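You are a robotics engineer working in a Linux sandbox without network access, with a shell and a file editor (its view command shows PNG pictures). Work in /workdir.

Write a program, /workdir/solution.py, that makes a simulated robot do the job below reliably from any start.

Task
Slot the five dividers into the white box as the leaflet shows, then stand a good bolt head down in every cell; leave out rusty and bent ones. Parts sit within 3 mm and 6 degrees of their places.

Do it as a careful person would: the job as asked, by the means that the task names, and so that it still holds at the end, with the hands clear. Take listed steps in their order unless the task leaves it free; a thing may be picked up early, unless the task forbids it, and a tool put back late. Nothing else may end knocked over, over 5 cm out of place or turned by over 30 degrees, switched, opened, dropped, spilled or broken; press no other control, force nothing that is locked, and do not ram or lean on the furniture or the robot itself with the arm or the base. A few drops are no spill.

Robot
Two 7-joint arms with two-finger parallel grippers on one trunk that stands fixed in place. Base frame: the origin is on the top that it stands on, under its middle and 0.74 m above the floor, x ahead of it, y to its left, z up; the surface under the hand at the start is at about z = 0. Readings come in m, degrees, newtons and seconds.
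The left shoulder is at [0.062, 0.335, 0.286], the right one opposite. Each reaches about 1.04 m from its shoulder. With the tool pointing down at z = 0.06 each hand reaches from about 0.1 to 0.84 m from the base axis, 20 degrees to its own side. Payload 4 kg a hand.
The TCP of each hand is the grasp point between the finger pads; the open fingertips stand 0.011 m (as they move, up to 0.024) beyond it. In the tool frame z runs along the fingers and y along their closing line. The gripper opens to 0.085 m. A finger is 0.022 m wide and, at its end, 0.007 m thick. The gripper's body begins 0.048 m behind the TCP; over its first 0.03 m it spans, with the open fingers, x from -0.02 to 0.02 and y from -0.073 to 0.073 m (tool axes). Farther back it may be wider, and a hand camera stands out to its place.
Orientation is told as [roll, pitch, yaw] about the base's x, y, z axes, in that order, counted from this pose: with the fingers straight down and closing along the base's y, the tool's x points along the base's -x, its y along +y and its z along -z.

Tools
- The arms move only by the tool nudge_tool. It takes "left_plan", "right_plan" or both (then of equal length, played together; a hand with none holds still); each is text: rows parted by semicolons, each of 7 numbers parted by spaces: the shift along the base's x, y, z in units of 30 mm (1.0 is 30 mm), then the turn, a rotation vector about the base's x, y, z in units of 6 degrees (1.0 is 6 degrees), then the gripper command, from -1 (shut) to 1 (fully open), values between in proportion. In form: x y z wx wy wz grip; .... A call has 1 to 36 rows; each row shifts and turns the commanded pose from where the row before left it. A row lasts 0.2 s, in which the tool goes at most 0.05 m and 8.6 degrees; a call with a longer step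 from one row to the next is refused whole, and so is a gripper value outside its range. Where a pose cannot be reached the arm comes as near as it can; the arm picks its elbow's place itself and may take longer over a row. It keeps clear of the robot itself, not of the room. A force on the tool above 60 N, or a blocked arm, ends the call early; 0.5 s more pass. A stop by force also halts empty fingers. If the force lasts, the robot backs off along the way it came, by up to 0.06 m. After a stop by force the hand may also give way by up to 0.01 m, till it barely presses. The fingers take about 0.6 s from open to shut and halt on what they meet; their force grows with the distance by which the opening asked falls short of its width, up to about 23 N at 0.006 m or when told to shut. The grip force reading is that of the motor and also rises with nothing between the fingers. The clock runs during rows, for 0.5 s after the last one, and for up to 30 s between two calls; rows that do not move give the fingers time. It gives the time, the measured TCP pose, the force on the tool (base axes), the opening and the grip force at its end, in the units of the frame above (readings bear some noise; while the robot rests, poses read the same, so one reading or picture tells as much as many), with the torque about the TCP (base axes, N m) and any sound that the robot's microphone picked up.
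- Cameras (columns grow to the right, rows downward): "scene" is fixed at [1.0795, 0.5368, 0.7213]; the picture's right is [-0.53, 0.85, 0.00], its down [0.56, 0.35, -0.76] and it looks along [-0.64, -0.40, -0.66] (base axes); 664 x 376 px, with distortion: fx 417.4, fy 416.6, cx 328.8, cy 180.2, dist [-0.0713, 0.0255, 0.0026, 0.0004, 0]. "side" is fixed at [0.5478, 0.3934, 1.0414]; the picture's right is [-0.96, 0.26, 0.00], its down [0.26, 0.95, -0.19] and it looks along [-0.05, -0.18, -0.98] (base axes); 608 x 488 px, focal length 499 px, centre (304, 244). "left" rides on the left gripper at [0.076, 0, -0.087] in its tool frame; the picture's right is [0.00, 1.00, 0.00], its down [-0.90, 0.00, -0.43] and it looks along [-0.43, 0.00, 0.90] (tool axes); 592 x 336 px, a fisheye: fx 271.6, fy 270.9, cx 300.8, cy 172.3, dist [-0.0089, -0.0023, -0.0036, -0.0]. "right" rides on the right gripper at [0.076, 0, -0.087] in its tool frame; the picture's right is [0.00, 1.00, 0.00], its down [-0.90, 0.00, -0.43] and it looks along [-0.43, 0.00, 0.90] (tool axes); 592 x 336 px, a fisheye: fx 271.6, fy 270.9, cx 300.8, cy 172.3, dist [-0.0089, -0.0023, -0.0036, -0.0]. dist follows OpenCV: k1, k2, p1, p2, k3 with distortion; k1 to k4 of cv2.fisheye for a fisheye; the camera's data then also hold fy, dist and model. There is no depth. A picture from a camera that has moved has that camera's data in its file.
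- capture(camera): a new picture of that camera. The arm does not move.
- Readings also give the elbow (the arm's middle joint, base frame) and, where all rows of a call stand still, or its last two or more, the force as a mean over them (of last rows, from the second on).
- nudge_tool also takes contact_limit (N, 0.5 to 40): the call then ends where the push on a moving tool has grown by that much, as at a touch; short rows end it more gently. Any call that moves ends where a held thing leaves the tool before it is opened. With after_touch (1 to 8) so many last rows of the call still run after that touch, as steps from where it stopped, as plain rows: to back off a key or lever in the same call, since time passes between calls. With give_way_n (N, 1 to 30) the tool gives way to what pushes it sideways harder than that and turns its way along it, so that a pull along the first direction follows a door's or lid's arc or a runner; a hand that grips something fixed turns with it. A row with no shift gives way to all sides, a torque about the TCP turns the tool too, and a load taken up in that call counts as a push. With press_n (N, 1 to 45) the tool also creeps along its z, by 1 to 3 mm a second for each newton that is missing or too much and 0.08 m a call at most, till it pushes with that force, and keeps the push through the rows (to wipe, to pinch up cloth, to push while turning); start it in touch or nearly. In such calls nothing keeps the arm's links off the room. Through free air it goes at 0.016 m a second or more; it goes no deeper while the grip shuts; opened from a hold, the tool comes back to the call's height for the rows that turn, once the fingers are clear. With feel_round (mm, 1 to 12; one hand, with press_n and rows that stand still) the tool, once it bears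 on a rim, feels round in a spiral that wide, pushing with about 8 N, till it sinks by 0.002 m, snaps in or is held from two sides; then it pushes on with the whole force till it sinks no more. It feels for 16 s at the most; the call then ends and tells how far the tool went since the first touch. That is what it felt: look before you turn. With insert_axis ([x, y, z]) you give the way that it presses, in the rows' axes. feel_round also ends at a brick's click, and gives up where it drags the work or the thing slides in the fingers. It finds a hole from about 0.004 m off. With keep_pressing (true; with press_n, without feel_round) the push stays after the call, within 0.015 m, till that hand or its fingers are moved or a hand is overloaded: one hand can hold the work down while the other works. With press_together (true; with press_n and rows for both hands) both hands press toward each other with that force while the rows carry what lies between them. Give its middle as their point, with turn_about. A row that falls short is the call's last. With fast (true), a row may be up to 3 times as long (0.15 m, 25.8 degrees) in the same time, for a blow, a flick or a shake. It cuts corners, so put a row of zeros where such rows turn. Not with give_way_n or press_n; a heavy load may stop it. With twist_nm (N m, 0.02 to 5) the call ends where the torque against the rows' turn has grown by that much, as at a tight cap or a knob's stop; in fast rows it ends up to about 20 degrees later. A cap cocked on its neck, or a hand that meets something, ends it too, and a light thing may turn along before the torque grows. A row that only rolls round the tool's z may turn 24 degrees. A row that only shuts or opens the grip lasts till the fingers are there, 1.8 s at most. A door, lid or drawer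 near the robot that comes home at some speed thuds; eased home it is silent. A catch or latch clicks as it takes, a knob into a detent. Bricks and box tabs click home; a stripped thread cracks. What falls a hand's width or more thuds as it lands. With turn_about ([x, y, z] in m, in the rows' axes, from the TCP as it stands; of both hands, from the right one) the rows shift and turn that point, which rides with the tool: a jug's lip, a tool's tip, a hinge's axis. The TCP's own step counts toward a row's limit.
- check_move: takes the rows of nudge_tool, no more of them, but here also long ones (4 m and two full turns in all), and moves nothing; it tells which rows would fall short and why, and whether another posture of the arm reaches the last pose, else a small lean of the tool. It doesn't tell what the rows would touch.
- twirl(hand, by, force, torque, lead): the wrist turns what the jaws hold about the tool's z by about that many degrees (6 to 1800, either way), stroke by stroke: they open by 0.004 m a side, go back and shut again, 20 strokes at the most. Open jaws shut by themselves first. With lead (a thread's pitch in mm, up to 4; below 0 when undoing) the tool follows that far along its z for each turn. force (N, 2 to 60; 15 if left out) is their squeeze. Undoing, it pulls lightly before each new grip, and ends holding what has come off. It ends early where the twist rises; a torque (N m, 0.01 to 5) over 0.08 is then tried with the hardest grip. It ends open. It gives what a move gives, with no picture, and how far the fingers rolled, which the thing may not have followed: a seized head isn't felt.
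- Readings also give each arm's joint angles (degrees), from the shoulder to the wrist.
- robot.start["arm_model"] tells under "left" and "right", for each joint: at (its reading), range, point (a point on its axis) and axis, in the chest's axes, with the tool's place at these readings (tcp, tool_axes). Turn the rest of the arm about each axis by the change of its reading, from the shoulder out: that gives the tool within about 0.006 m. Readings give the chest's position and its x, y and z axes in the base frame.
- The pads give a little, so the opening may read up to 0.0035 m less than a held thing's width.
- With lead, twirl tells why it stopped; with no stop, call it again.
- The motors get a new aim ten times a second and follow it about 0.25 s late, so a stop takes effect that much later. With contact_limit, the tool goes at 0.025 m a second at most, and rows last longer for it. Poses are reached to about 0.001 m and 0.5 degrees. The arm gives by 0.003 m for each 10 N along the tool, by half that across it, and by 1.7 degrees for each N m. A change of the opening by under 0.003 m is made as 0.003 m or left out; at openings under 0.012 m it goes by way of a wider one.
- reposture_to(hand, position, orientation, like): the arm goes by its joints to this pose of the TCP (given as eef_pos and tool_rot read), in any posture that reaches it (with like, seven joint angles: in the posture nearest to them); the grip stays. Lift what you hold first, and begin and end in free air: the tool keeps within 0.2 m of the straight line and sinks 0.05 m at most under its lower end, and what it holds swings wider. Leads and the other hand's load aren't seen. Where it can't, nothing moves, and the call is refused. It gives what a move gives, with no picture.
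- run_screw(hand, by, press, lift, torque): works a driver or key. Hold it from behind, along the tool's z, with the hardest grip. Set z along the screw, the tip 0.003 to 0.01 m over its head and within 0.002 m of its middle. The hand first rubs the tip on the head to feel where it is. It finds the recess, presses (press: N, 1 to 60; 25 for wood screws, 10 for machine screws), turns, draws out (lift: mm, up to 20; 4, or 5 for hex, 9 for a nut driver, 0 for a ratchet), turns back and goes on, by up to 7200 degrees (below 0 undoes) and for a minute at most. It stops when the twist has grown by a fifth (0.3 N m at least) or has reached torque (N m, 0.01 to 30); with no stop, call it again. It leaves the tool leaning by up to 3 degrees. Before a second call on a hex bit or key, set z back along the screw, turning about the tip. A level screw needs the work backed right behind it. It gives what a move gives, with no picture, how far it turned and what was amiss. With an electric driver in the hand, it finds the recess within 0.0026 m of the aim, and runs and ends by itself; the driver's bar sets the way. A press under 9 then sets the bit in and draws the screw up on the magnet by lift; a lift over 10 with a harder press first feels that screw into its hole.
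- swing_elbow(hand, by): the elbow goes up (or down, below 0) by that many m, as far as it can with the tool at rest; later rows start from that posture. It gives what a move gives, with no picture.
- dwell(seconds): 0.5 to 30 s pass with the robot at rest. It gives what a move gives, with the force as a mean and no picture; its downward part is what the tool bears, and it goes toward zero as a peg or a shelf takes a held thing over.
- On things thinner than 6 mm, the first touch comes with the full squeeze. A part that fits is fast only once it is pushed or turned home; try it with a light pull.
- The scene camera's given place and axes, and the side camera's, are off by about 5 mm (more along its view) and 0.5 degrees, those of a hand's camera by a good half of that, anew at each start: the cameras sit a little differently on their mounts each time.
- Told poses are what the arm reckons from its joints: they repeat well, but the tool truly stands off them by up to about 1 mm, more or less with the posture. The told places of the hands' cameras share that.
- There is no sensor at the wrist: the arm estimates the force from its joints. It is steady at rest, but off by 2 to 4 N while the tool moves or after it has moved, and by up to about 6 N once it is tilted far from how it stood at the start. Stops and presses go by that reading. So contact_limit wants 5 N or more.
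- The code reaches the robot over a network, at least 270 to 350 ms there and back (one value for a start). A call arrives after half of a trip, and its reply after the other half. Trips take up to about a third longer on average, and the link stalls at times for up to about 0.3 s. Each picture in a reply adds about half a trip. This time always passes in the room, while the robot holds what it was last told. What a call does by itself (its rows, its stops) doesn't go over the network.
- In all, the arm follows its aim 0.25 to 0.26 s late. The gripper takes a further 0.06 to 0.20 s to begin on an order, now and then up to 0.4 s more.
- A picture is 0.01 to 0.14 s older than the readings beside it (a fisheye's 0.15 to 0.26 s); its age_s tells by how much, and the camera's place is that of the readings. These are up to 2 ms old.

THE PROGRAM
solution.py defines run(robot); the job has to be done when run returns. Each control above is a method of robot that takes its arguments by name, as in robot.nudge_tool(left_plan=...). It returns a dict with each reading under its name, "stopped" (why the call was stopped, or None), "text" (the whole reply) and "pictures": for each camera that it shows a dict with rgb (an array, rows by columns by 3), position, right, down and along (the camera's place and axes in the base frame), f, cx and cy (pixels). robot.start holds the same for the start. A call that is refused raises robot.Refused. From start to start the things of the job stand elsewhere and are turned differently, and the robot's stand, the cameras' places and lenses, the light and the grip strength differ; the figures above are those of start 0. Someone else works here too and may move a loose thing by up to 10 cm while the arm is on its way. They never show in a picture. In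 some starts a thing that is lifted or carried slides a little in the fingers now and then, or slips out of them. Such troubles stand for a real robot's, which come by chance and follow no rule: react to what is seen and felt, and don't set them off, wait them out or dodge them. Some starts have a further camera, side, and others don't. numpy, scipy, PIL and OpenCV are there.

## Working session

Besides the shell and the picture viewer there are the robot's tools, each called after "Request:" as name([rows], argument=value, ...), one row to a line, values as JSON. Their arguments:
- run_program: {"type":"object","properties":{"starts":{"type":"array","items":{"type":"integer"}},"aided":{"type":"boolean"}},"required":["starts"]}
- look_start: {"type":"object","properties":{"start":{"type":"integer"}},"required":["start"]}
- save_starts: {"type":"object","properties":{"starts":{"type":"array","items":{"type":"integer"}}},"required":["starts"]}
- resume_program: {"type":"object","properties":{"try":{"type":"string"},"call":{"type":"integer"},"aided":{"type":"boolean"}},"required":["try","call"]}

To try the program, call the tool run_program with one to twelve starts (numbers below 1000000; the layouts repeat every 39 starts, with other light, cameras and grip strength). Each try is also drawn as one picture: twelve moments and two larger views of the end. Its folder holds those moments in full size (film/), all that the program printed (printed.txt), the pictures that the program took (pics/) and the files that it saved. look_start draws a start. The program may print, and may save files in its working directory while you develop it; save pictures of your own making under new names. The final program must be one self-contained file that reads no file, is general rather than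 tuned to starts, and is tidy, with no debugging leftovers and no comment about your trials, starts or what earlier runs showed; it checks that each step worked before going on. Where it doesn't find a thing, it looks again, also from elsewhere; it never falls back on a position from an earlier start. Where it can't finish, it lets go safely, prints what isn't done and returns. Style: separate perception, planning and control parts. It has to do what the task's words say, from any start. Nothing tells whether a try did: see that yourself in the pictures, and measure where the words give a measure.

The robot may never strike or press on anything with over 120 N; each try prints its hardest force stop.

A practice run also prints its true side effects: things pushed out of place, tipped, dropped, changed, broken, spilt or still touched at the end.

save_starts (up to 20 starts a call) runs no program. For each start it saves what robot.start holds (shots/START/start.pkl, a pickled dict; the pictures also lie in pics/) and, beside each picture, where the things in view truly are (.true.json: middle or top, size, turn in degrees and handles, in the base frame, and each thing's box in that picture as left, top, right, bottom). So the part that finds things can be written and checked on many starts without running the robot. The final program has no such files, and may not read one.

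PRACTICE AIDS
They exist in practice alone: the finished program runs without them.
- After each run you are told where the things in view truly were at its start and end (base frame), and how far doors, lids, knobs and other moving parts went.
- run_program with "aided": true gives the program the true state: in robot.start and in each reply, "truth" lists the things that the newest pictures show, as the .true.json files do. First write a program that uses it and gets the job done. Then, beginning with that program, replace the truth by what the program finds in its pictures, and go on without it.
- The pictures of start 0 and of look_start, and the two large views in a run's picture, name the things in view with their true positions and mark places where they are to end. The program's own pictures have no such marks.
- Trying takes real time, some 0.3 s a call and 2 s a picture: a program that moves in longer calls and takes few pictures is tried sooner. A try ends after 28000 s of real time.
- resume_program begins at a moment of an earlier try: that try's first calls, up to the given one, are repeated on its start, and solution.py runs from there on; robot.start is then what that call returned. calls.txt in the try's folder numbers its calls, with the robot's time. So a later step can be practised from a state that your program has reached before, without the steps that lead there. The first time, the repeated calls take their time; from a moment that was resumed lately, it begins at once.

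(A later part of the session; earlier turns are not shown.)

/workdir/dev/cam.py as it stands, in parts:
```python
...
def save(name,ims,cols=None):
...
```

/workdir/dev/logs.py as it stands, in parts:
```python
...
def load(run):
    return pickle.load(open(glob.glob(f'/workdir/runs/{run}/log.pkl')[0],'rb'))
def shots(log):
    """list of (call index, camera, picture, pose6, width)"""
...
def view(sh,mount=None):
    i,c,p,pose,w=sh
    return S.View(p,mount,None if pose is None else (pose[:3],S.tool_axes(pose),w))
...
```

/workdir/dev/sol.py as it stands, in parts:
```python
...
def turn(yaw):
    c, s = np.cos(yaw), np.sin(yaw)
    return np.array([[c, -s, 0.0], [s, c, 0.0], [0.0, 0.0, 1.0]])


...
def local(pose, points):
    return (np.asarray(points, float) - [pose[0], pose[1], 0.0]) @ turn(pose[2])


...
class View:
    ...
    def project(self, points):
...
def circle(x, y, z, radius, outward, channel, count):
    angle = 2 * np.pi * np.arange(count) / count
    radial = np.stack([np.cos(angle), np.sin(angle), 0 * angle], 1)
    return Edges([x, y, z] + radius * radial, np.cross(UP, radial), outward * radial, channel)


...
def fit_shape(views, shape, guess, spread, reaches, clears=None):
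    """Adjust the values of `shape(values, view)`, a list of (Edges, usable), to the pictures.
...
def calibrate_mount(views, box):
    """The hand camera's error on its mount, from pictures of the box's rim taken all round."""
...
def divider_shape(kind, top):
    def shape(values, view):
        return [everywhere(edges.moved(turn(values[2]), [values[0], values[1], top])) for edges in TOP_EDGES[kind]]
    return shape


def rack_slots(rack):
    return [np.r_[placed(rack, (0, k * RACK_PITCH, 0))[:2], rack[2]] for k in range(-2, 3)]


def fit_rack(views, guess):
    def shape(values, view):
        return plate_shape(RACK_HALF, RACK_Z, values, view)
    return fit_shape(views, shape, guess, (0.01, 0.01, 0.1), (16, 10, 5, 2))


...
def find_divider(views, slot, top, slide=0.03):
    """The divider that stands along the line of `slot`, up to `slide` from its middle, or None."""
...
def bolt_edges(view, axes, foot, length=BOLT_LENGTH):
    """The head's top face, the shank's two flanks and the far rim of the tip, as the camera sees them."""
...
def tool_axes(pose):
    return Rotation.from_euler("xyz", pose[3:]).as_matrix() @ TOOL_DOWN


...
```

```bash
cd /workdir; cat runs/006_start0/log.txt
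```

```text
left cal [ 0.5254  0.1712 -0.0033 -0.0028  0.0005 -0.0024  0.0007  0.0024  0.0026] [1. 1.]
rack [ 0.7575  0.1723 -0.0165] [0.7692 0.    ]
[Part(kind='long', pose=array([ 0.75635472,  0.10044201, -0.01637161]), top=0.06), Part(kind='long', pose=array([ 0.75644772,  0.13622054, -0.01513701]), top=0.06), Part(kind='short', pose=array([ 0.75754062,  0.17214   , -0.01529699]), top=0.06), Part(kind='short', pose=array([ 0.75813359,  0.20804621, -0.01758565]), top=0.06), Part(kind='short', pose=array([ 0.75872656,  0.24388562, -0.01724192]), top=0.06)]
('long', 0, -0.0165, 0, 0.061) left 10.0 0.0141
 seen ('long', array([0.5, 0.1, 0.3])) call 19
 at [ 0.4 -0.5  0.2  0.3  0.1  0.2] [ 0.7  0.  -0.7]
 grip 0.0028 18.7 [ 0.4 -0.2 -0.6] [0.3 0.1 0.2 0.3 0.  0.2]
 up 0.0028 [-0.7  0.2 -0.6]
 box [0.1703 0.0884 0.022 ] [0.9859 0.9863] [71 73] w 0.0028 call 29
 over [ 0.6  0.   0.5  0.   0.2 -0.1] [ 0.5  0.   0.3  0.   0.2 -0.1] [-0.6  0.  -0.3]
 down [ 0.1  0.1 -1.   0.   0.2 -0.2] [ 0.   0.2 -0.4] 0.0032
 open 0.014 [ 0.4  0.8 -0.3]
('long', 0, 0.0165, 0, 0.061) left 10.0 0.0251
 seen ('long', array([ 1.5,  2.4, -0.5])) call 38
 at [-0.2  0.2  0.   0.3  0.   0.2] [ 0.3  0.7 -0.4]
 grip 0.0028 18.0 [ 0.3  0.7 -0.3] [-0.3  0.2 -0.4  0.3 -0.1  0.2]
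 up 0.0028 [-1.1  0.3  0.1]
 box [0.6125 0.6983 0.0292] [0.9865 0.9867] [74 75] w 0.0028 call 46
 over [-0.1 -0.2 -0.1  0.2 -0.1  0.1] [-0.1 -0.2 -0.1  0.2 -0.1  0.1] [ 0.7 -0.1  0.8]
 down [ 0.2  1.1 -1.4  0.1 -0.2 -0. ] [-0.8 -1.8  1.9] 0.0032
 open 0.014 [-0.7  0.6 -0.9]
('short', 0, 0, 1.5707963267948966, 0.061) left 5.0 0.0059
 seen ('short', array([ 4.5,  2. , -0.2])) call 54
 at [-0.  -0.2 -0.2  0.1  0.   0.1] [-0.4  1.8  0.1]
 grip 0.0028 18.0 [-0.3  1.7  0.3] [-0.2 -0.2 -0.7  0.1  0.   0.1]
 up 0.0028 [ 0.8 -0.1 -0.8]
 box [ 0.1005 -0.2856  0.0046] [1. 1.] [76 44] w 0.0028 call 62
 over [ 1.   0.3  0.1 -0.1 -0.2  0.1] [ 0.2 -0.4 -0.2  0.4  0.1  0.1] [1.1 0.5 0.2]
 down [-0.   1.  -1.   0.4  0.   0.1] [-0.9 -2.4  2.2] 0.0032
 open 0.014 [ 0.3 -0.1 -0.3]
('short', -0.033, 0, 1.5707963267948966, 0.061) left 5.0 0.0128
 seen ('short', array([ 2. ,  2.5, -0.2])) call 71
 at [-0.1 -0.   0.5  0.2  0.   0.1] [-0.1  0.8 -0.3]
 grip 0.0028 18.4 [-0.1  0.8 -0.2] [-0.2 -0.   0.1  0.2 -0.1  0.1]
 up 0.0028 [0.6 1.1 0.4]
 box [-0.075  -0.0971 -0.0958] [1. 1.] [76 47] w 0.0028 call 79
 over [0.5 0.  0.7 0.2 0.1 0.1] [0.5 0.  0.7 0.2 0.1 0.1] [ 0.7  0.6 -0.1]
 down [ 0.3  0.7 -0.7  0.2 -0.1  0.1] [-1.  -2.6  3.7] 0.0028
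 open 0.014 [0.3 0.5 0.7]
('short', 0.033, 0, 1.5707963267948966, 0.061) left 5.0 0.0178
 seen ('short', array([ 2. ,  2.3, -0.1])) call 87
 at [-0.4 -0.2  0.2  0.  -0.1  0. ] [-0.8  0.5  0.3]
 grip 0.0028 17.4 [-0.6  0.9  0.4] [-0.5 -0.2 -0.2  0.  -0.1  0. ]
 up 0.0028 [-0.1  1.2 -1.1]
 box [-0.1647  0.3515  0.159 ] [1. 1.] [78 47] w 0.0028 call 97
 over [-0.2 -0.4  0.2 -0.2  0.1  0.1] [-0.2 -0.4  0.2 -0.2  0.1  0.1] [0.9 0.4 0. ]
 down [-0.3  1.2 -1.1 -0.2 -0.2  0.1] [-0.4 -1.4  3.4] 0.0028
 open 0.014 [-0.3  1.1  0.1]
tray [ 0.2804  0.1711 -0.0031] [0.5263 0.     0.8405]
good 12
('bolt', 0.0495, 0.033, 0, 0.081) left 0.107
 seen [ 0.4054 -0.4162] -12.8135 [-0.0226 -0.2194] [0.9167 0.9286 1.    ] call 110
 at [-0.7 -0.   0.  -0.2  0.1 -0.1] [-0.7  0.4 -0.1]
 grip 0.0116 22.6 [-0.7  0.5  0. ] [-0.8 -0.  -0.2 -0.2  0.1 -0.1]
 up 0.0116 [ 0.3  0.6 -1.6]
 box [-0.3394  0.0496 -0.0557] [0.9286 0.9397] [112 116] w 0.0116 call 116
 over [-0.6  0.1 -0.4  0.1  0.1 -0.1] [-0.6  0.1 -0.4  0.1  0.1 -0.1] [-0.8  0.8 -0.7]
 down [-0.4  0.  -1.4  0.1  0.1 -0.1] [ 0.1 -0.4 -0.2] 0.0116
 open 0.0224 [ 0.2 -0.4  0.1]
('bolt', 0.0495, -0.033, 0, 0.081) left 0.0877
 seen [ 0.2707 -0.1878] -10.9542 [-0.0744 -0.1505] [0.9167 0.9643 0.7778] call 124
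 at [-0.5  0.4 -0.1  0.1  0.1  0.1] [-0.3  0.1 -0.1]
 grip 0.0116 23.1 [-0.5  0.2 -0.1] [-0.6  0.3 -0.2  0.1  0.1  0.1]
 up 0.0116 [-0.5  0.  -1.6]
 box [0.4878 0.0762 0.0448] [0.9718 0.975 ] [71 40] w 0.0116 call 130
 over [-0.3  0.  -0.7  0.1  0.   0.2] [-0.3  0.  -0.7  0.1  0.   0.2] [-0.1  0.5 -0.3]
 down [-0.2  0.5 -1.4  0.1  0.   0.2] [ 0.6  0.  -0.5] 0.0116
 open 0.0224 [ 0.6 -0.1 -0.5]
('bolt', 0.0495, 0, 0, 0.081) left 0.1317
 seen [ 0.2878 -0.3285] 18.1311 [ 0.1431 -0.1825] [1.     0.9286 1.    ] call 138
 at [ 0.3 -0.1 -0.5 -0.1  0.1  0.2] [0.2 0.4 1.5]
 grip 0.0116 22.9 [0.3 0.4 1.5] [ 0.1 -0.1 -0.7  0.   0.1  0.2]
 up 0.0116 [-0.4 -0.4 -1.4]
 box [-0.1372 -0.0761 -0.0725] [0.9694 0.9697] [98 66] w 0.0116 call 144
 over [-0.7 -0.4 -0.8 -0.1  0.3 -0.2] [ 0.1  0.1  0.   0.2 -0.1  0.3] [-0.8  0.6 -1.5]
 down [ 0.1  0.6 -1.6  0.2 -0.1  0.3] [-0.8  0.5  1.6] 0.0116
 open 0.0224 [ 0.   0.8 -0.8]
('bolt', 0.0165, 0.033, 0, 0.081) left 0.0691
 seen [ 0.1813 -0.423 ] 9.479 [ 0.0773 -0.2775] [1.     0.9643 1.    ] call 153
 at [-0.3  0.1 -0.5  0.2 -0.1  0.2] [-0.5  0.2 -0.3]
 grip 0.0116 23.0 [-0.5  0.2 -0.2] [-0.2 -0.1 -0.4  0.2 -0.1  0.2]
 up 0.0116 [-0.6  1.2 -1.6]
 box [-0.0646 -0.0026 -0.0001] [0.9375 0.9397] [112 116] w 0.0116 call 159
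 over [-0.1  0.2  0.   0.  -0.4  0. ] [-0.1  0.2  0.   0.  -0.4  0. ] [-0.2  1.  -1.5]
 down [-0.3  0.2 -1.3  0.1 -0.3  0. ] [-0.9  0.6  0.4] 0.0116
 open 0.0224 [-1.   0.7  0.4]
('bolt', 0.0165, -0.033, 0, 0.081) left 0.0964
 seen [ 0.6306 -0.6913] -25.2146 [-0.096 -0.228] [0.8824 0.8929 1.    ] call 167
 at [ 0.5  0.4 -0.5  0.  -0.3  0.1] [-0.5  1.5  0.6]
 grip 0.0116 22.7 [-0.3  1.4  0.7] [ 0.4  0.5 -0.7  0.1 -0.3  0.1]
 up 0.0116 [ 0.   1.1 -2.2]
 box [ 0.1581 -0.2206 -0.0479] [0.961  0.9574] [77 47] w 0.0116 call 173
 over [ 0.4  0.7 -0.5  0.1 -0.2 -0. ] [-0.5  0.1  0.2  0.1 -0.2 -0. ] [-0.2  1.5 -1.3]
 down [ 0.1  0.  -1.8  0.1 -0.1 -0. ] [-0.6  0.2  2.5] 0.0116
 open 0.0224 [0.7 0.1 0.5]
('bolt', 0.0165, 0, 0, 0.081) left 0.0336
 seen [ 0.0892 -0.5327] -10.6979 [-0.0526 -0.1855] [0.9722 0.9643 0.8889] call 184
 at [-0.2  0.   0.4  0.1 -0.1  0.1] [-0.3  1.4  0.8]
 grip 0.0116 22.5 [-0.1  1.3  0.8] [-0.3  0.   0.3  0.1 -0.1  0. ]
 up 0.0116 [-0.3  1.8 -2.1]
 box [-0.2439  0.0018 -0.0031] [0.9681 0.9531] [94 64] w 0.0116 call 190
 over [-0.3 -0.1 -0.1  0.1 -0.2  0.1] [-0.3 -0.1 -0.1  0.1 -0.2  0.1] [ 0.3  0.5 -0.3]
 down [-0.3  0.1 -0.9  0.1 -0.2  0.1] [-0.6  0.2  0.6] 0.0116
 open 0.0224 [-0.3  0.5  0.2]
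('bolt', -0.0165, 0.033, 0, 0.081) left 0.0092
 seen [ 0.3756 -0.4897] -18.0098 [-0.0861 -0.2014] [0.9714 0.8571 0.7778] call 198
 at [ 0.5  0.4  0.2  0.1 -0.2  0.2] [-0.6  0.8  0.9]
 grip 0.0116 23.0 [-0.5  0.8  0.4] [ 0.5  0.2  0.  -0.2  0.  -0.2]
 up 0.0116 [-0.2  0.6 -1.6]
 box [ 0.0236 -0.0163  0.0207] [0.9286 0.9397] [112 116] w 0.0116 call 205
 over [-0.2  0.2  0.1 -0.3  0.1  0. ] [-0.2  0.2  0.1 -0.3  0.1  0. ] [-0.2 -0.6 -0.5]
 down [ 0.1  0.5 -0.8 -0.3  0.1  0. ] [-0.5  0.1  0.2] 0.0116
 open 0.0224 [-0.8  0.2  0. ]
right cal [ 0.5258  0.1711 -0.0058  0.0004 -0.0009  0.0007 -0.0019  0.0068  0.0002] [1. 1.]
('bolt', -0.0165, -0.033, 0, 0.081) right 0.1023
 seen [-0.574  0.089] -10.6106 [-0.0444  0.2263] [0.9167 0.9643 0.7778] call 223
 at [ 0.3  0.4 -0.1  0.1  0.3 -0.3] [-2.1 -0.4  0.8]
 grip 0.0116 22.7 [-1.8 -1.4  1.3] [-0.3 -0.1 -0.2 -0.1  0.   0.1]
 up 0.0116 [-0.5 -0.4  0. ]
 box [ 0.1037 -0.1996 -0.0389] [0.9286 0.9397] [112 116] w 0.0116 call 230
 over [ 0.1  0.5 -0.6  0.  -0.3  0.1] [ 0.1  0.5 -0.6  0.  -0.3  0.1] [-0.9 -1.9 -0.7]
 down [-0.5  0.6 -1.2  0.  -0.2  0.1] [-0.3 -0.9 -0.9] 0.0116
 open 0.0224 [-0.5 -1.  -0.9]
('bolt', -0.0165, 0, 0, 0.081) right 0.1914
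 seen [-0.3697  0.0549] -19.4109 [-0.0031  0.1813] [0.9429 0.7143 0.6667] call 238
 at [ 0.2 -0.   0.1 -0.1  0.1 -0.1] [-2.4  0.6 -0.3]
 grip 0.0116 22.7 [-2.   0.7 -0.2] [ 0.2 -0.   0.  -0.1  0.1 -0.1]
 up 0.0116 [-1.8 -0.8 -1.4]
 box [-0.3401 -0.1303  0.1339] [0.9684 0.9538] [95 65] w 0.0116 call 245
 over [-0.  -0.2 -0.2  0.2  0.  -0. ] [-0.  -0.2 -0.2  0.2  0.  -0. ] [-1.3  0.   0.7]
 down [ 0.3 -0.6 -0.8  0.2  0.  -0. ] [-1.6 -2.2  0.7] 0.0116
 open 0.0224 [-1.5 -2.   0.5]
('bolt', -0.0495, 0.033, 0, 0.081) right 0.1592
 seen [-0.3545 -0.0496] 1.632 [0.0238 0.1232] [0.9167 1.     0.5556] call 253
 at [-0.2 -0.4  0.2  0.  -0.1 -0. ] [-2.  -0.4  1.5]
 grip 0.0116 22.3 [-2.1 -0.7  1.9] [-0.2 -0.4 -0.1  0.  -0.1 -0. ]
 up 0.0116 [ 0.5 -1.2  1.2]
 box [-0.2828 -0.2379  0.0169] [0.9583 0.9048] [72 42] w 0.0116 call 259
 over [ 0.1 -0.7 -0.2 -0.1 -0.2  0.1] [-0.1 -0.1 -0.4 -0.1 -0.2  0.1] [ 0.  -1.7 -0.5]
 down [ 0.4 -0.1 -1.3 -0.1 -0.2  0.1] [-1.4 -2.3  0.7] 0.0116
 open 0.0224 [-1.4 -2.5 -0.4]
('bolt', -0.0495, -0.033, 0, 0.081) right 0.1133
 seen [-0.3192  0.0682] 12.1728 [-0.0221  0.3108] [0.9444 0.9643 1.    ] call 268
 at [-0.   0.3 -0.2  0.1  0.  -0.1] [-2.2 -1.3  0.1]
 grip 0.0116 22.9 [-2.4 -1.4  0.5] [-0.   0.2 -0.7  0.1  0.  -0.1]
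 up 0.0116 [-0.7 -1.3 -0.8]
 box [ 0.312   0.3752 -0.1124] [0.9375 0.931 ] [112 116] w 0.0116 call 274
 over [ 0.5  0.3 -0.7 -0.2  0.1 -0.1] [ 0.5  0.3 -0.7 -0.2  0.1 -0.1] [-1.3 -3.1 -0.5]
 down [-0.2  0.2 -1.6 -0.2  0.1 -0.1] [-1.  -0.4  0.5] 0.0116
 open 0.0224 [-1.1 -0.7  0.3]
('bolt', -0.0495, 0, 0, 0.081) right 0.2044
 seen [-0.0988 -0.0043] -17.4973 [0.0238 0.1719] [0.9429 0.6429 0.6667] call 282
 at [ 0.  -0.  -0.2  0.   0.  -0.2] [-1.3 -0.5  1.6]
 grip 0.0116 22.5 [-1.4 -0.5  1.7] [-0.1  0.1 -0.4  0.  -0.1 -0.2]
 up 0.0116 [-2.9  0.  -0.9]
 box [ 0.1032 -0.104  -0.0014] [0.97   0.9565] [100  69] w 0.0116 call 290
 over [-0.3  0.7 -0.8 -0.2 -0.2  0.1] [ 0.3 -0.2  0.3  0.2  0.1  0.1] [-0.3 -2.5 -1.4]
 down [-0.2 -0.3 -1.2  0.2  0.1  0.1] [-0.5 -2.6  2.7] 0.0116
 open 0.0224 [-0.2 -2.6  0.1]
```

View /workdir/runs/006_start0/film.png

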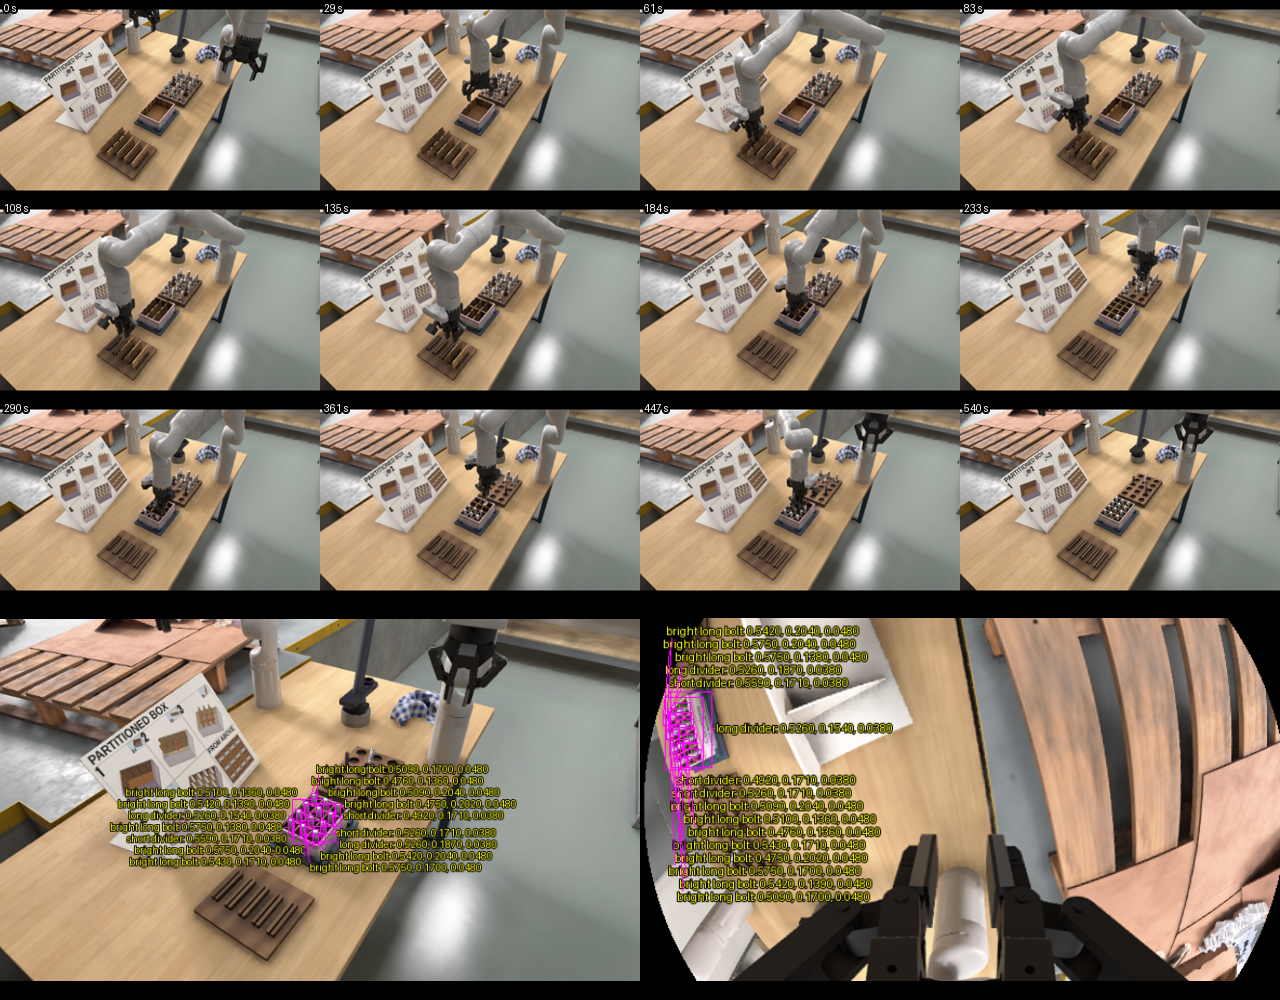

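```bash
cd /workdir/dev; cat > t10.py <<'E'
from logs import *
L=load('006_start0'); sh={s[0]:s for s in shots(L)}
print(list(sh))
ims=[sh[i][2]['rgb'] for i in (19,38,54,24,26,29)]
save('a.png',[cv2.resize(i,None,fx=1.3,fy=1.3,interpolation=cv2.INTER_CUBIC) for i in ims],2)
print([ (n,r.get('clock')) for n,k,r in L[17:40]])
print(L[30][2]['text'])
E
python3 t10.py
```

```text
[7, 9, 11, 13, 15, 17, 19, 25, 27, 29, 33, 36, 38, 42, 44, 46, 49, 52, 54, 58, 60, 62, 66, 69, 71, 75, 77, 79, 82, 85, 87, 93, 95, 97, 100, 103, 106, 108, 110, 116, 119, 122, 124, 130, 133, 136, 138, 144, 148, 151, 153, 159, 162, 165, 167, 173, 179, 182, 184, 190, 193, 196, 198, 205, 208, 211, 215, 217, 219, 221, 223, 230, 233, 236, 238, 245, 248, 251, 253, 259, 263, 266, 268, 274, 277, 280, 282, 290, 294, 297, 299, 301]Traceback (most recent call last):
  File "/workdir/dev/t10.py", line 4, in <module>
    ims=[sh[i][2]['rgb'] for i in (19,38,54,24,26,29)]
         ~~^^^
KeyError: 24
```

```bash
cd /workdir/dev; sed -i 's/(19,38,54,24,26,29)/(19,38,54,27,29,62)/; s/^print(list(sh))//' t10.py; python3 t10.py
```

```text
[('capture', None), ('nudge_tool', 54.6), ('capture', None), ('nudge_tool', 56.7), ('nudge_tool', 58.0), ('nudge_tool', 59.2), ('nudge_tool', 61.2), ('nudge_tool', 63.0), ('capture', None), ('nudge_tool', 66.0), ('capture', None), ('nudge_tool', 69.3), ('capture', None), ('nudge_tool', 71.2), ('nudge_tool', 72.5), ('nudge_tool', 75.8), ('capture', None), ('nudge_tool', 77.8), ('nudge_tool', 79.8), ('capture', None), ('nudge_tool', 83.0), ('capture', None), ('nudge_tool', 85.1)]
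clock: 71.2
left_eef_pos: [0.5219, 0.1548, 0.1242]
left_tool_rot: [0.0, 9.8, 179.9]
left_wrist_force: [-0.6, 0.1, -0.3]
left_moment: [0.05, -0.01, 0.02]
left_grip_width: 0.0028
left_finger_force: 18.5
left_joint angles: [28.6, 31.1, 8.2, 102.7, -1.0, 37.3, -21.1]
left_elbow: [0.2539, 0.2299, 0.646]
right_eef_pos: [0.3839, -0.3934, 0.3797]
right_tool_rot: [0.0, 0.1, 169.3]
right_wrist_force: [-1.1, -1.5, -0.5]
right_moment: [0.24, 0.01, -0.03]
right_grip_width: 0.0852
right_finger_force: 0.1
right_joint angles: [-5.5, 2.0, 6.1, 91.1, -0.2, 86.9, 0.8]
right_elbow: [0.0751, -0.337, 0.706]
left joints allow a turn about the tool's z of: [250.0, -210.0]
chest position: [-0.0001, -0.0, 0.2859]
chest axes: [[1.0, 0.0, 0.0], [0.0, 1.0, 0.0], [0.0, 0.0, 1.0]]
```

View /workdir/view/a.png

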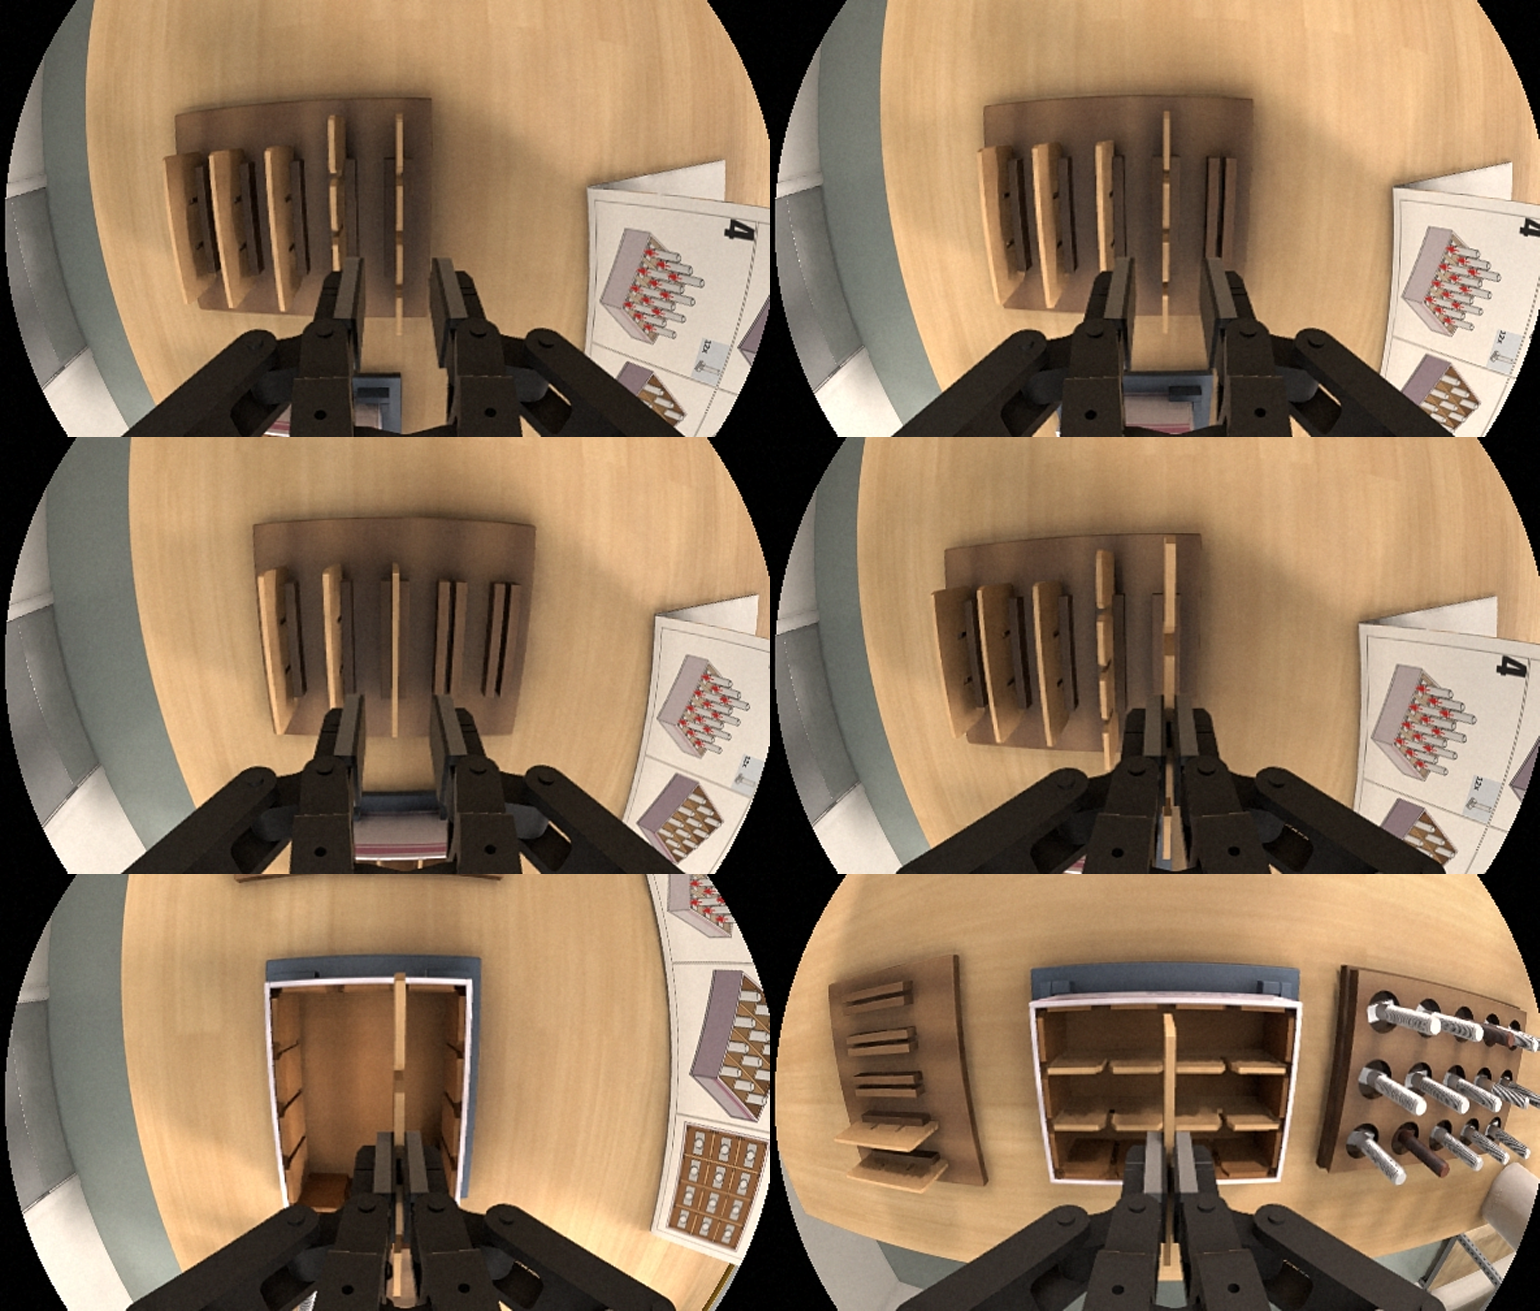

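```bash
cd /workdir/dev; cat > t11.py <<'E'
from logs import *
np.set_printoptions(precision=2,suppress=True,linewidth=200)
L=load('006_start0'); sh={s[0]:s for s in shots(L)}
vs=[view(sh[i]) for i in (7,9,11,13)]
x=S.calibrate_mount(vs,[0.525,0.171,0]).values; m=x[3:]
rack=np.array([0.7575,0.1723,-0.0165])
for i in (15,17,19,27,38,44,54,60,71,77,87,95):
    v=view(sh[i],m); f=S.fit_rack([v],rack)
    print(i,(f.values-rack)*[1e3,1e3,57.3],f.shares,f.counts,sh[i][2].get('age_s'),(v.position-sh[i][3][:3])@S.tool_axes(sh[i][3])*1e3, sh[i][3]*[1e3,1e3,1e3,57.3,57.3,57.3])
    print('     ',[None if p is None else (p.kind[0],((p.pose-s)*[1e3,1e3,57.3]).round(1).tolist()) for s in S.rack_slots(rack) for p in [S.find_divider([v],s,0.06)]])
print(L[19][2].keys(), L[19][2]['text'])
for i in (18,37,53): print(L[i][2]['clock'],L[i][1])
E
python3 t11.py
```

```text
15 [ 0.06 -0.05  0.04] [0.82 0.  ] [110   0] 0.175 [ 77.03  -4.51 -88.6 ] [727.8  175.1  162.5    0.     0.3  179.91]
      [('l', [0.0, 0.2, 0.0]), ('l', [0.5, 0.0, 0.1]), ('s', [1.5, -0.1, 0.1]), ('s', [0.5, -0.2, -0.0]), ('s', [0.5, -0.3, -0.1])]
17 [ 0.06  0.24 -0.07] [0.73 0.  ] [99  0] 0.177 [ 75.08  -3.36 -88.4 ] [734.6  198.3  162.6    0.1    0.    89.91]
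      [('l', [-1.5, -0.0, 0.0]), ('l', [-1.0, -0.3, 0.1]), ('s', [-0.0, -0.2, -0.1]), ('s', [-0.5, -0.4, -0.0]), ('s', [-0.0, -0.6, 0.1])]
19 [ 0.69  0.23 -0.13] [0.74 0.  ] [80  0] 0.176 [ 76.91  -4.27 -88.45] [754.1  101.3  144.6    0.1   10.2  179.01]
      [('l', [0.5, 0.2, 0.3]), ('s', [29.0, -0.6, -0.3]), ('s', [13.0, -0.1, -0.0]), ('s', [5.5, -0.1, -0.1]), ('s', [1.5, -0.3, -0.1])]
27 [ 0.34  1.77 -0.24] [0.65 0.  ] [80  0] 0.177 [ 77.13  -4.29 -88.11] [753.3  100.8  144.6   -0.3   10.   178.91]
      [None, ('s', [20.0, 1.5, -0.3]), ('s', [10.5, 1.6, -0.4]), ('s', [1.0, 1.8, -0.4]), ('s', [2.5, 1.4, -0.5])]
38 [ 0.9   2.11 -0.24] [0.66 0.  ] [80  0] 0.177 [ 77.01  -4.39 -88.63] [753.4  136.6  144.7   -0.3   10.   178.91]
      [None, ('l', [1.0, 2.2, -0.5]), ('s', [27.5, 1.5, -0.2]), ('s', [12.0, 1.8, -0.3]), ('s', [2.5, 1.7, -0.5])]
44 [ 0.37  1.99 -0.36] [0.7 0. ] [80  0] 0.188 [ 77.05  -4.28 -88.42] [753.7  135.7  144.6   -0.3   10.1  178.91]
      [None, None, ('s', [12.5, 1.5, -0.4]), ('s', [10.5, 1.5, -0.4]), ('s', [2.0, 1.4, -0.5])]
54 [ 0.76  2.07 -0.27] [0.88 0.  ] [86  0] 0.161 [ 77.1   -4.65 -87.85] [756.3  171.9  145.4   -0.1    5.   178.91]
      [None, None, ('s', [4.5, 1.8, -0.2]), ('s', [25.0, 1.3, -0.3]), ('s', [2.5, 1.8, -0.4])]
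60 [ 0.55  2.17 -0.35] [0.89 0.  ] [80  0] 0.161 [ 77.14  -4.33 -88.15] [756.   172.3  145.3   -0.1    5.   179.01]
      [None, None, None, ('s', [4.0, 1.9, -0.4]), ('s', [2.5, 1.8, -0.4])]
71 [ 0.85  1.92 -0.18] [0.82 0.  ] [84  0] 0.172 [ 77.02  -4.36 -88.34] [757.2  208.3  144.6   -0.3    4.6  178.91]
      [None, None, None, ('s', [2.5, 2.2, -0.2]), ('s', [26.0, 1.3, -0.3])]
77 [ 0.31  2.   -0.29] [0.93 0.  ] [81  0] 0.186 [ 76.79  -4.69 -88.16] [756.7  207.9  144.7   -0.2    5.1  178.91]
      [None, None, None, None, ('s', [5.0, 1.9, -0.4])]
87 [ 0.44  1.85 -0.51] [0.85 0.  ] [82  0] 0.186 [ 76.84  -4.4  -88.41] [756.6  243.7  144.5   -0.4    4.8  178.91]
      [None, None, None, None, ('s', [2.0, 1.9, -0.2])]
95 [ 0.37  1.69 -0.65] [0.96 0.  ] [83  0] 0.181 [ 77.02  -4.18 -88.44] [757.6  243.8  144.9    0.     5.1  179.01]
      [None, None, None, None, None]
dict_keys(['stopped', 'text', 'taken', 'pictures']) taken
54.6 {'left_plan': '0.0245 -0.1257 -0.0234 -0.0641 -0.0019 0.5709 -0.4118;0.0490 -0.2513 -0.0468 -0.1274 -0.0153 1.1418 -0.4118;0.0490 -0.2513 -0.0468 -0.1246 -0.0304 1.1418 -0.4118;0.0490 -0.2513 -0.0468 -0.1201 -0.0450 1.1418 -0.4118;0.0490 -0.2513 -0.0468 -0.1139 -0.0590 1.1418 -0.4118;0.0490 -0.2513 -0.0468 -0.1060 -0.0722 1.1418 -0.4118;0.0490 -0.2513 -0.0468 -0.0967 -0.0843 1.1418 -0.4118;0.0490 -0.2513 -0.0468 -0.0859 -0.0953 1.1418 -0.4118;0.0490 -0.2513 -0.0468 -0.0739 -0.1048 1.1418 -0.4118;0.0490 -0.2513 -0.0468 -0.0609 -0.1129 1.1418 -0.4118;0.0490 -0.2513 -0.0468 -0.0470 -0.1194 1.1418 -0.4118;0.0490 -0.2513 -0.0468 -0.0324 -0.1241 1.1418 -0.4118;0.0490 -0.2513 -0.0468 -0.0174 -0.1271 1.1418 -0.4118;0.0245 -0.1257 -0.0234 -0.0030 -0.0640 0.5709 -0.4118;0.0000 0.0000 0.0000 0.0000 0.0000 0.0000 -0.4118;0.0000 0.0000 0.0000 0.0000 0.0000 0.0000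 -0.4118'}
83.0 {'left_plan': '0.6416 -0.0515 -0.0028 -0.0000 -0.0000 -0.0097 -0.4118;1.2831 -0.1030 -0.0056 0.0000 -0.0000 -0.0194 -0.4118;1.2831 -0.1030 -0.0056 -0.0000 0.0000 -0.0194 -0.4118;1.2831 -0.1030 -0.0056 0.0000 0.0000 -0.0194 -0.4118;1.2831 -0.1030 -0.0056 -0.0000 -0.0000 -0.0194 -0.4118;1.2831 -0.1030 -0.0056 -0.0000 0.0000 -0.0194 -0.4118;0.6416 -0.0515 -0.0028 0.0000 -0.0000 -0.0097 -0.4118;0.0000 0.0000 0.0000 0.0000 0.0000 0.0000 -0.4118;0.0000 0.0000 0.0000 0.0000 0.0000 0.0000 -0.4118'}
107.6 {'left_plan': '0.6467 -0.0454 -0.0022 0.0002 0.0694 -0.0102 -0.4118;1.2935 -0.0908 -0.0045 0.0006 0.1389 -0.0205 -0.4118;1.2935 -0.0908 -0.0045 0.0009 0.1389 -0.0205 -0.4118;1.2935 -0.0908 -0.0045 0.0012 0.1389 -0.0205 -0.4118;1.2935 -0.0908 -0.0045 0.0015 0.1389 -0.0205 -0.4118;1.2935 -0.0908 -0.0045 0.0018 0.1389 -0.0205 -0.4118;0.6467 -0.0454 -0.0022 0.0010 0.0694 -0.0102 -0.4118;0.0000 0.0000 0.0000 0.0000 0.0000 0.0000 -0.4118;0.0000 0.0000 0.0000 0.0000 0.0000 0.0000 -0.4118'}
```

```bash
cd /workdir/dev; ls ../runs/006_start0/film; cat > t12.py <<'E'
import cv2,glob,numpy as np
from cam import save
fs=sorted(glob.glob('/workdir/runs/006_start0/film/*.png'))
a=cv2.imread(fs[0])[:,:,::-1];b=cv2.imread(fs[-1])[:,:,::-1];print(a.shape)
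d=np.clip(128+3*(a.astype(int)-b),0,255).astype(np.uint8)
c=lambda i:cv2.resize(i[170:360,180:400],None,fx=3,fy=3,interpolation=cv2.INTER_CUBIC)
save('a.png',[c(a),c(b),c(d)],3)
E
python3 t12.py
```

```text
00_0s.png
01_29s.png
02_61s.png
03_83s.png
04_108s.png
05_135s.png
06_184s.png
07_233s.png
08_290s.png
09_361s.png
10_447s.png
11_540s.png
(400, 640, 3)
```

View /workdir/view/a.png

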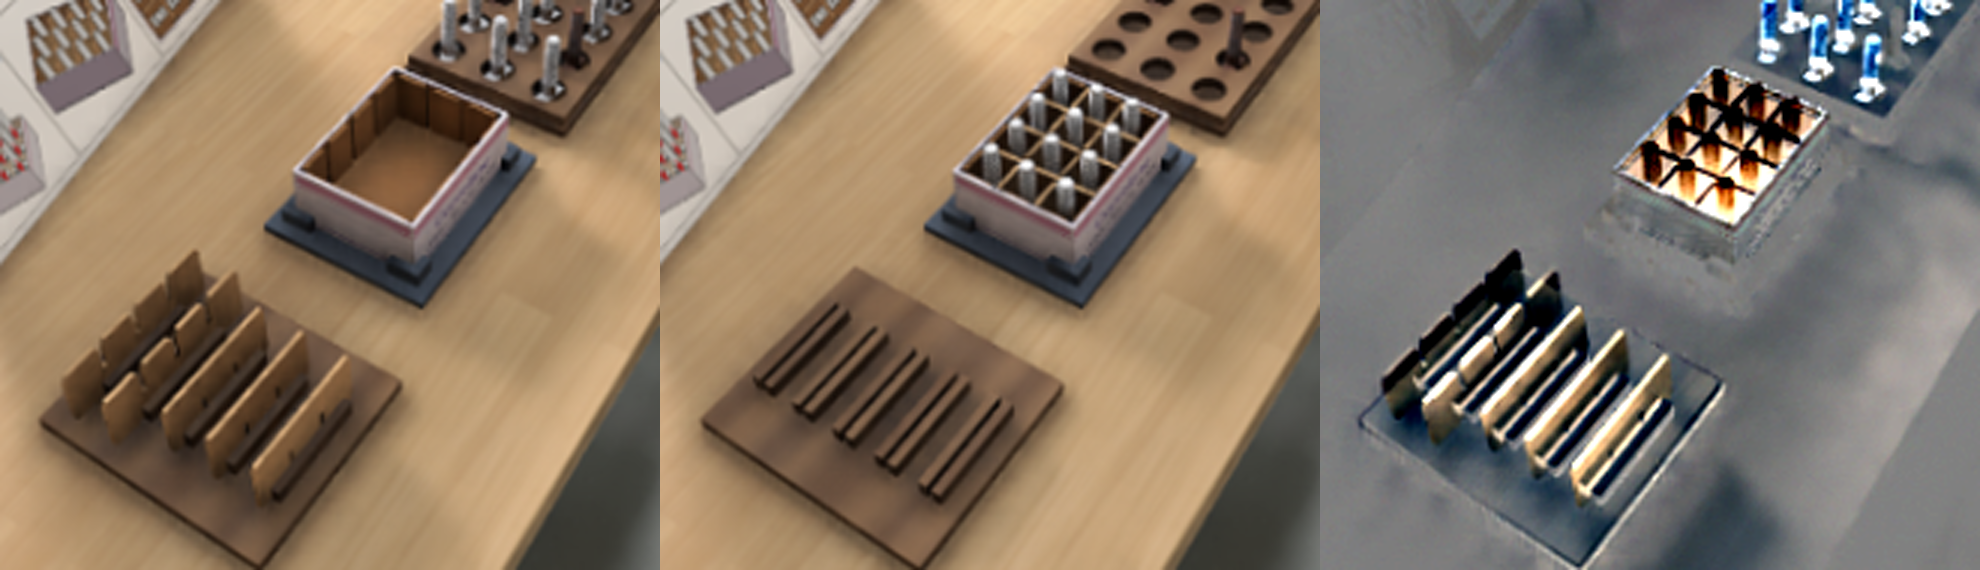

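```bash
cd /workdir/dev; cat > t13.py <<'E'
from logs import *
np.set_printoptions(precision=2,suppress=True,linewidth=200)
L=load('006_start0'); sh={s[0]:s for s in shots(L)}
x=S.calibrate_mount([view(sh[i]) for i in (7,9,11,13)],[0.525,0.171,0]).values; m=x[3:]
x=S.calibrate_mount([view(sh[i]) for i in (215,217,219,221)],[0.525,0.171,0]).values; mr=x[3:]
for i in (25,27,29,33,42,44,46,58,60,62,66,77,79,95,97):
    v=view(sh[i],m); pose=sh[i][3]; ax=S.tool_axes(pose)
    T=pose[:3]+(S.FINGER_REACH-0.007)*ax[:,2]+0.007*S.UP
    kind='long' if i<50 else 'short'
    f=S.fit_shape([v],lambda a,vv:S.divider_shape(kind,T[2])(a,vv)[:1],[T[0],T[1],pose[5]],(0.003,0.003,0.02),(6,3,2))
    print(i,S.local([T[0],T[1],pose[5]],[f.values[0],f.values[1],0])[1]*1e3,np.degrees(f.values[2]-pose[5]),f.shares,f.counts)
ims=[]
for i in (110,116,119,122,230,233,259,263,266):
    v=view(sh[i],m if i<212 else mr); im=cv2.resize(v.rgb.astype(np.uint8),None,fx=3,fy=3,interpolation=cv2.INTER_CUBIC)
    pose=sh[i][3]; ax=S.tool_axes(pose)
    if i in(116,119,230,233,259,263):
        foot=pose[:3]+(S.FINGER_REACH-0.015+0.068)*ax[:,2]
        for e,u in S.bolt_edges(v,S.turn(pose[5]+np.pi/2),foot):
            for q in v.project(e.points[u]): cv2.circle(im,tuple(np.round(((q+.5)*3-.5)*4).astype(int)),4,(0,255,0),-1,shift=2)
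    ims.append(im[100*3:280*3,200*3:410*3])
save('a.png',ims,3)
E
python3 t13.py
```

```text
25 -1.6891013271489559 0.15588373221464874 [0.56] [16]
27 -1.7963794713963588 -0.16514943627388043 [0.75] [16]
29 -1.4161422825941075 -0.1269346959362089 [1.] [19]
33 -1.3789992952253083 0.29025232237668297 [0.74] [19]
42 -1.46608783858363 -0.2405453272690034 [0.81] [16]
44 -1.3342275046987073 0.1489381774775873 [0.89] [19]
46 -1.3279964689005663 0.06242348798752738 [1.] [19]
58 -1.4548521253371176 -0.284285503512955 [1.] [16]
60 -1.82911204883033 -0.1428536279017213 [0.93] [14]
62 -0.3087942722605672 0.0757505096930697 [0.75] [16]
66 -0.1685978756006785 -0.03685452935031379 [1.] [16]
77 -1.7465047057271414 0.283370624759893 [0.93] [14]
79 -0.4969222635209822 0.08980371522091529 [0.69] [16]
95 -1.7710921996522144 0.17531837914074308 [0.56] [16]
97 -0.3038503455621143 0.04427463136504164 [0.69] [16]
```

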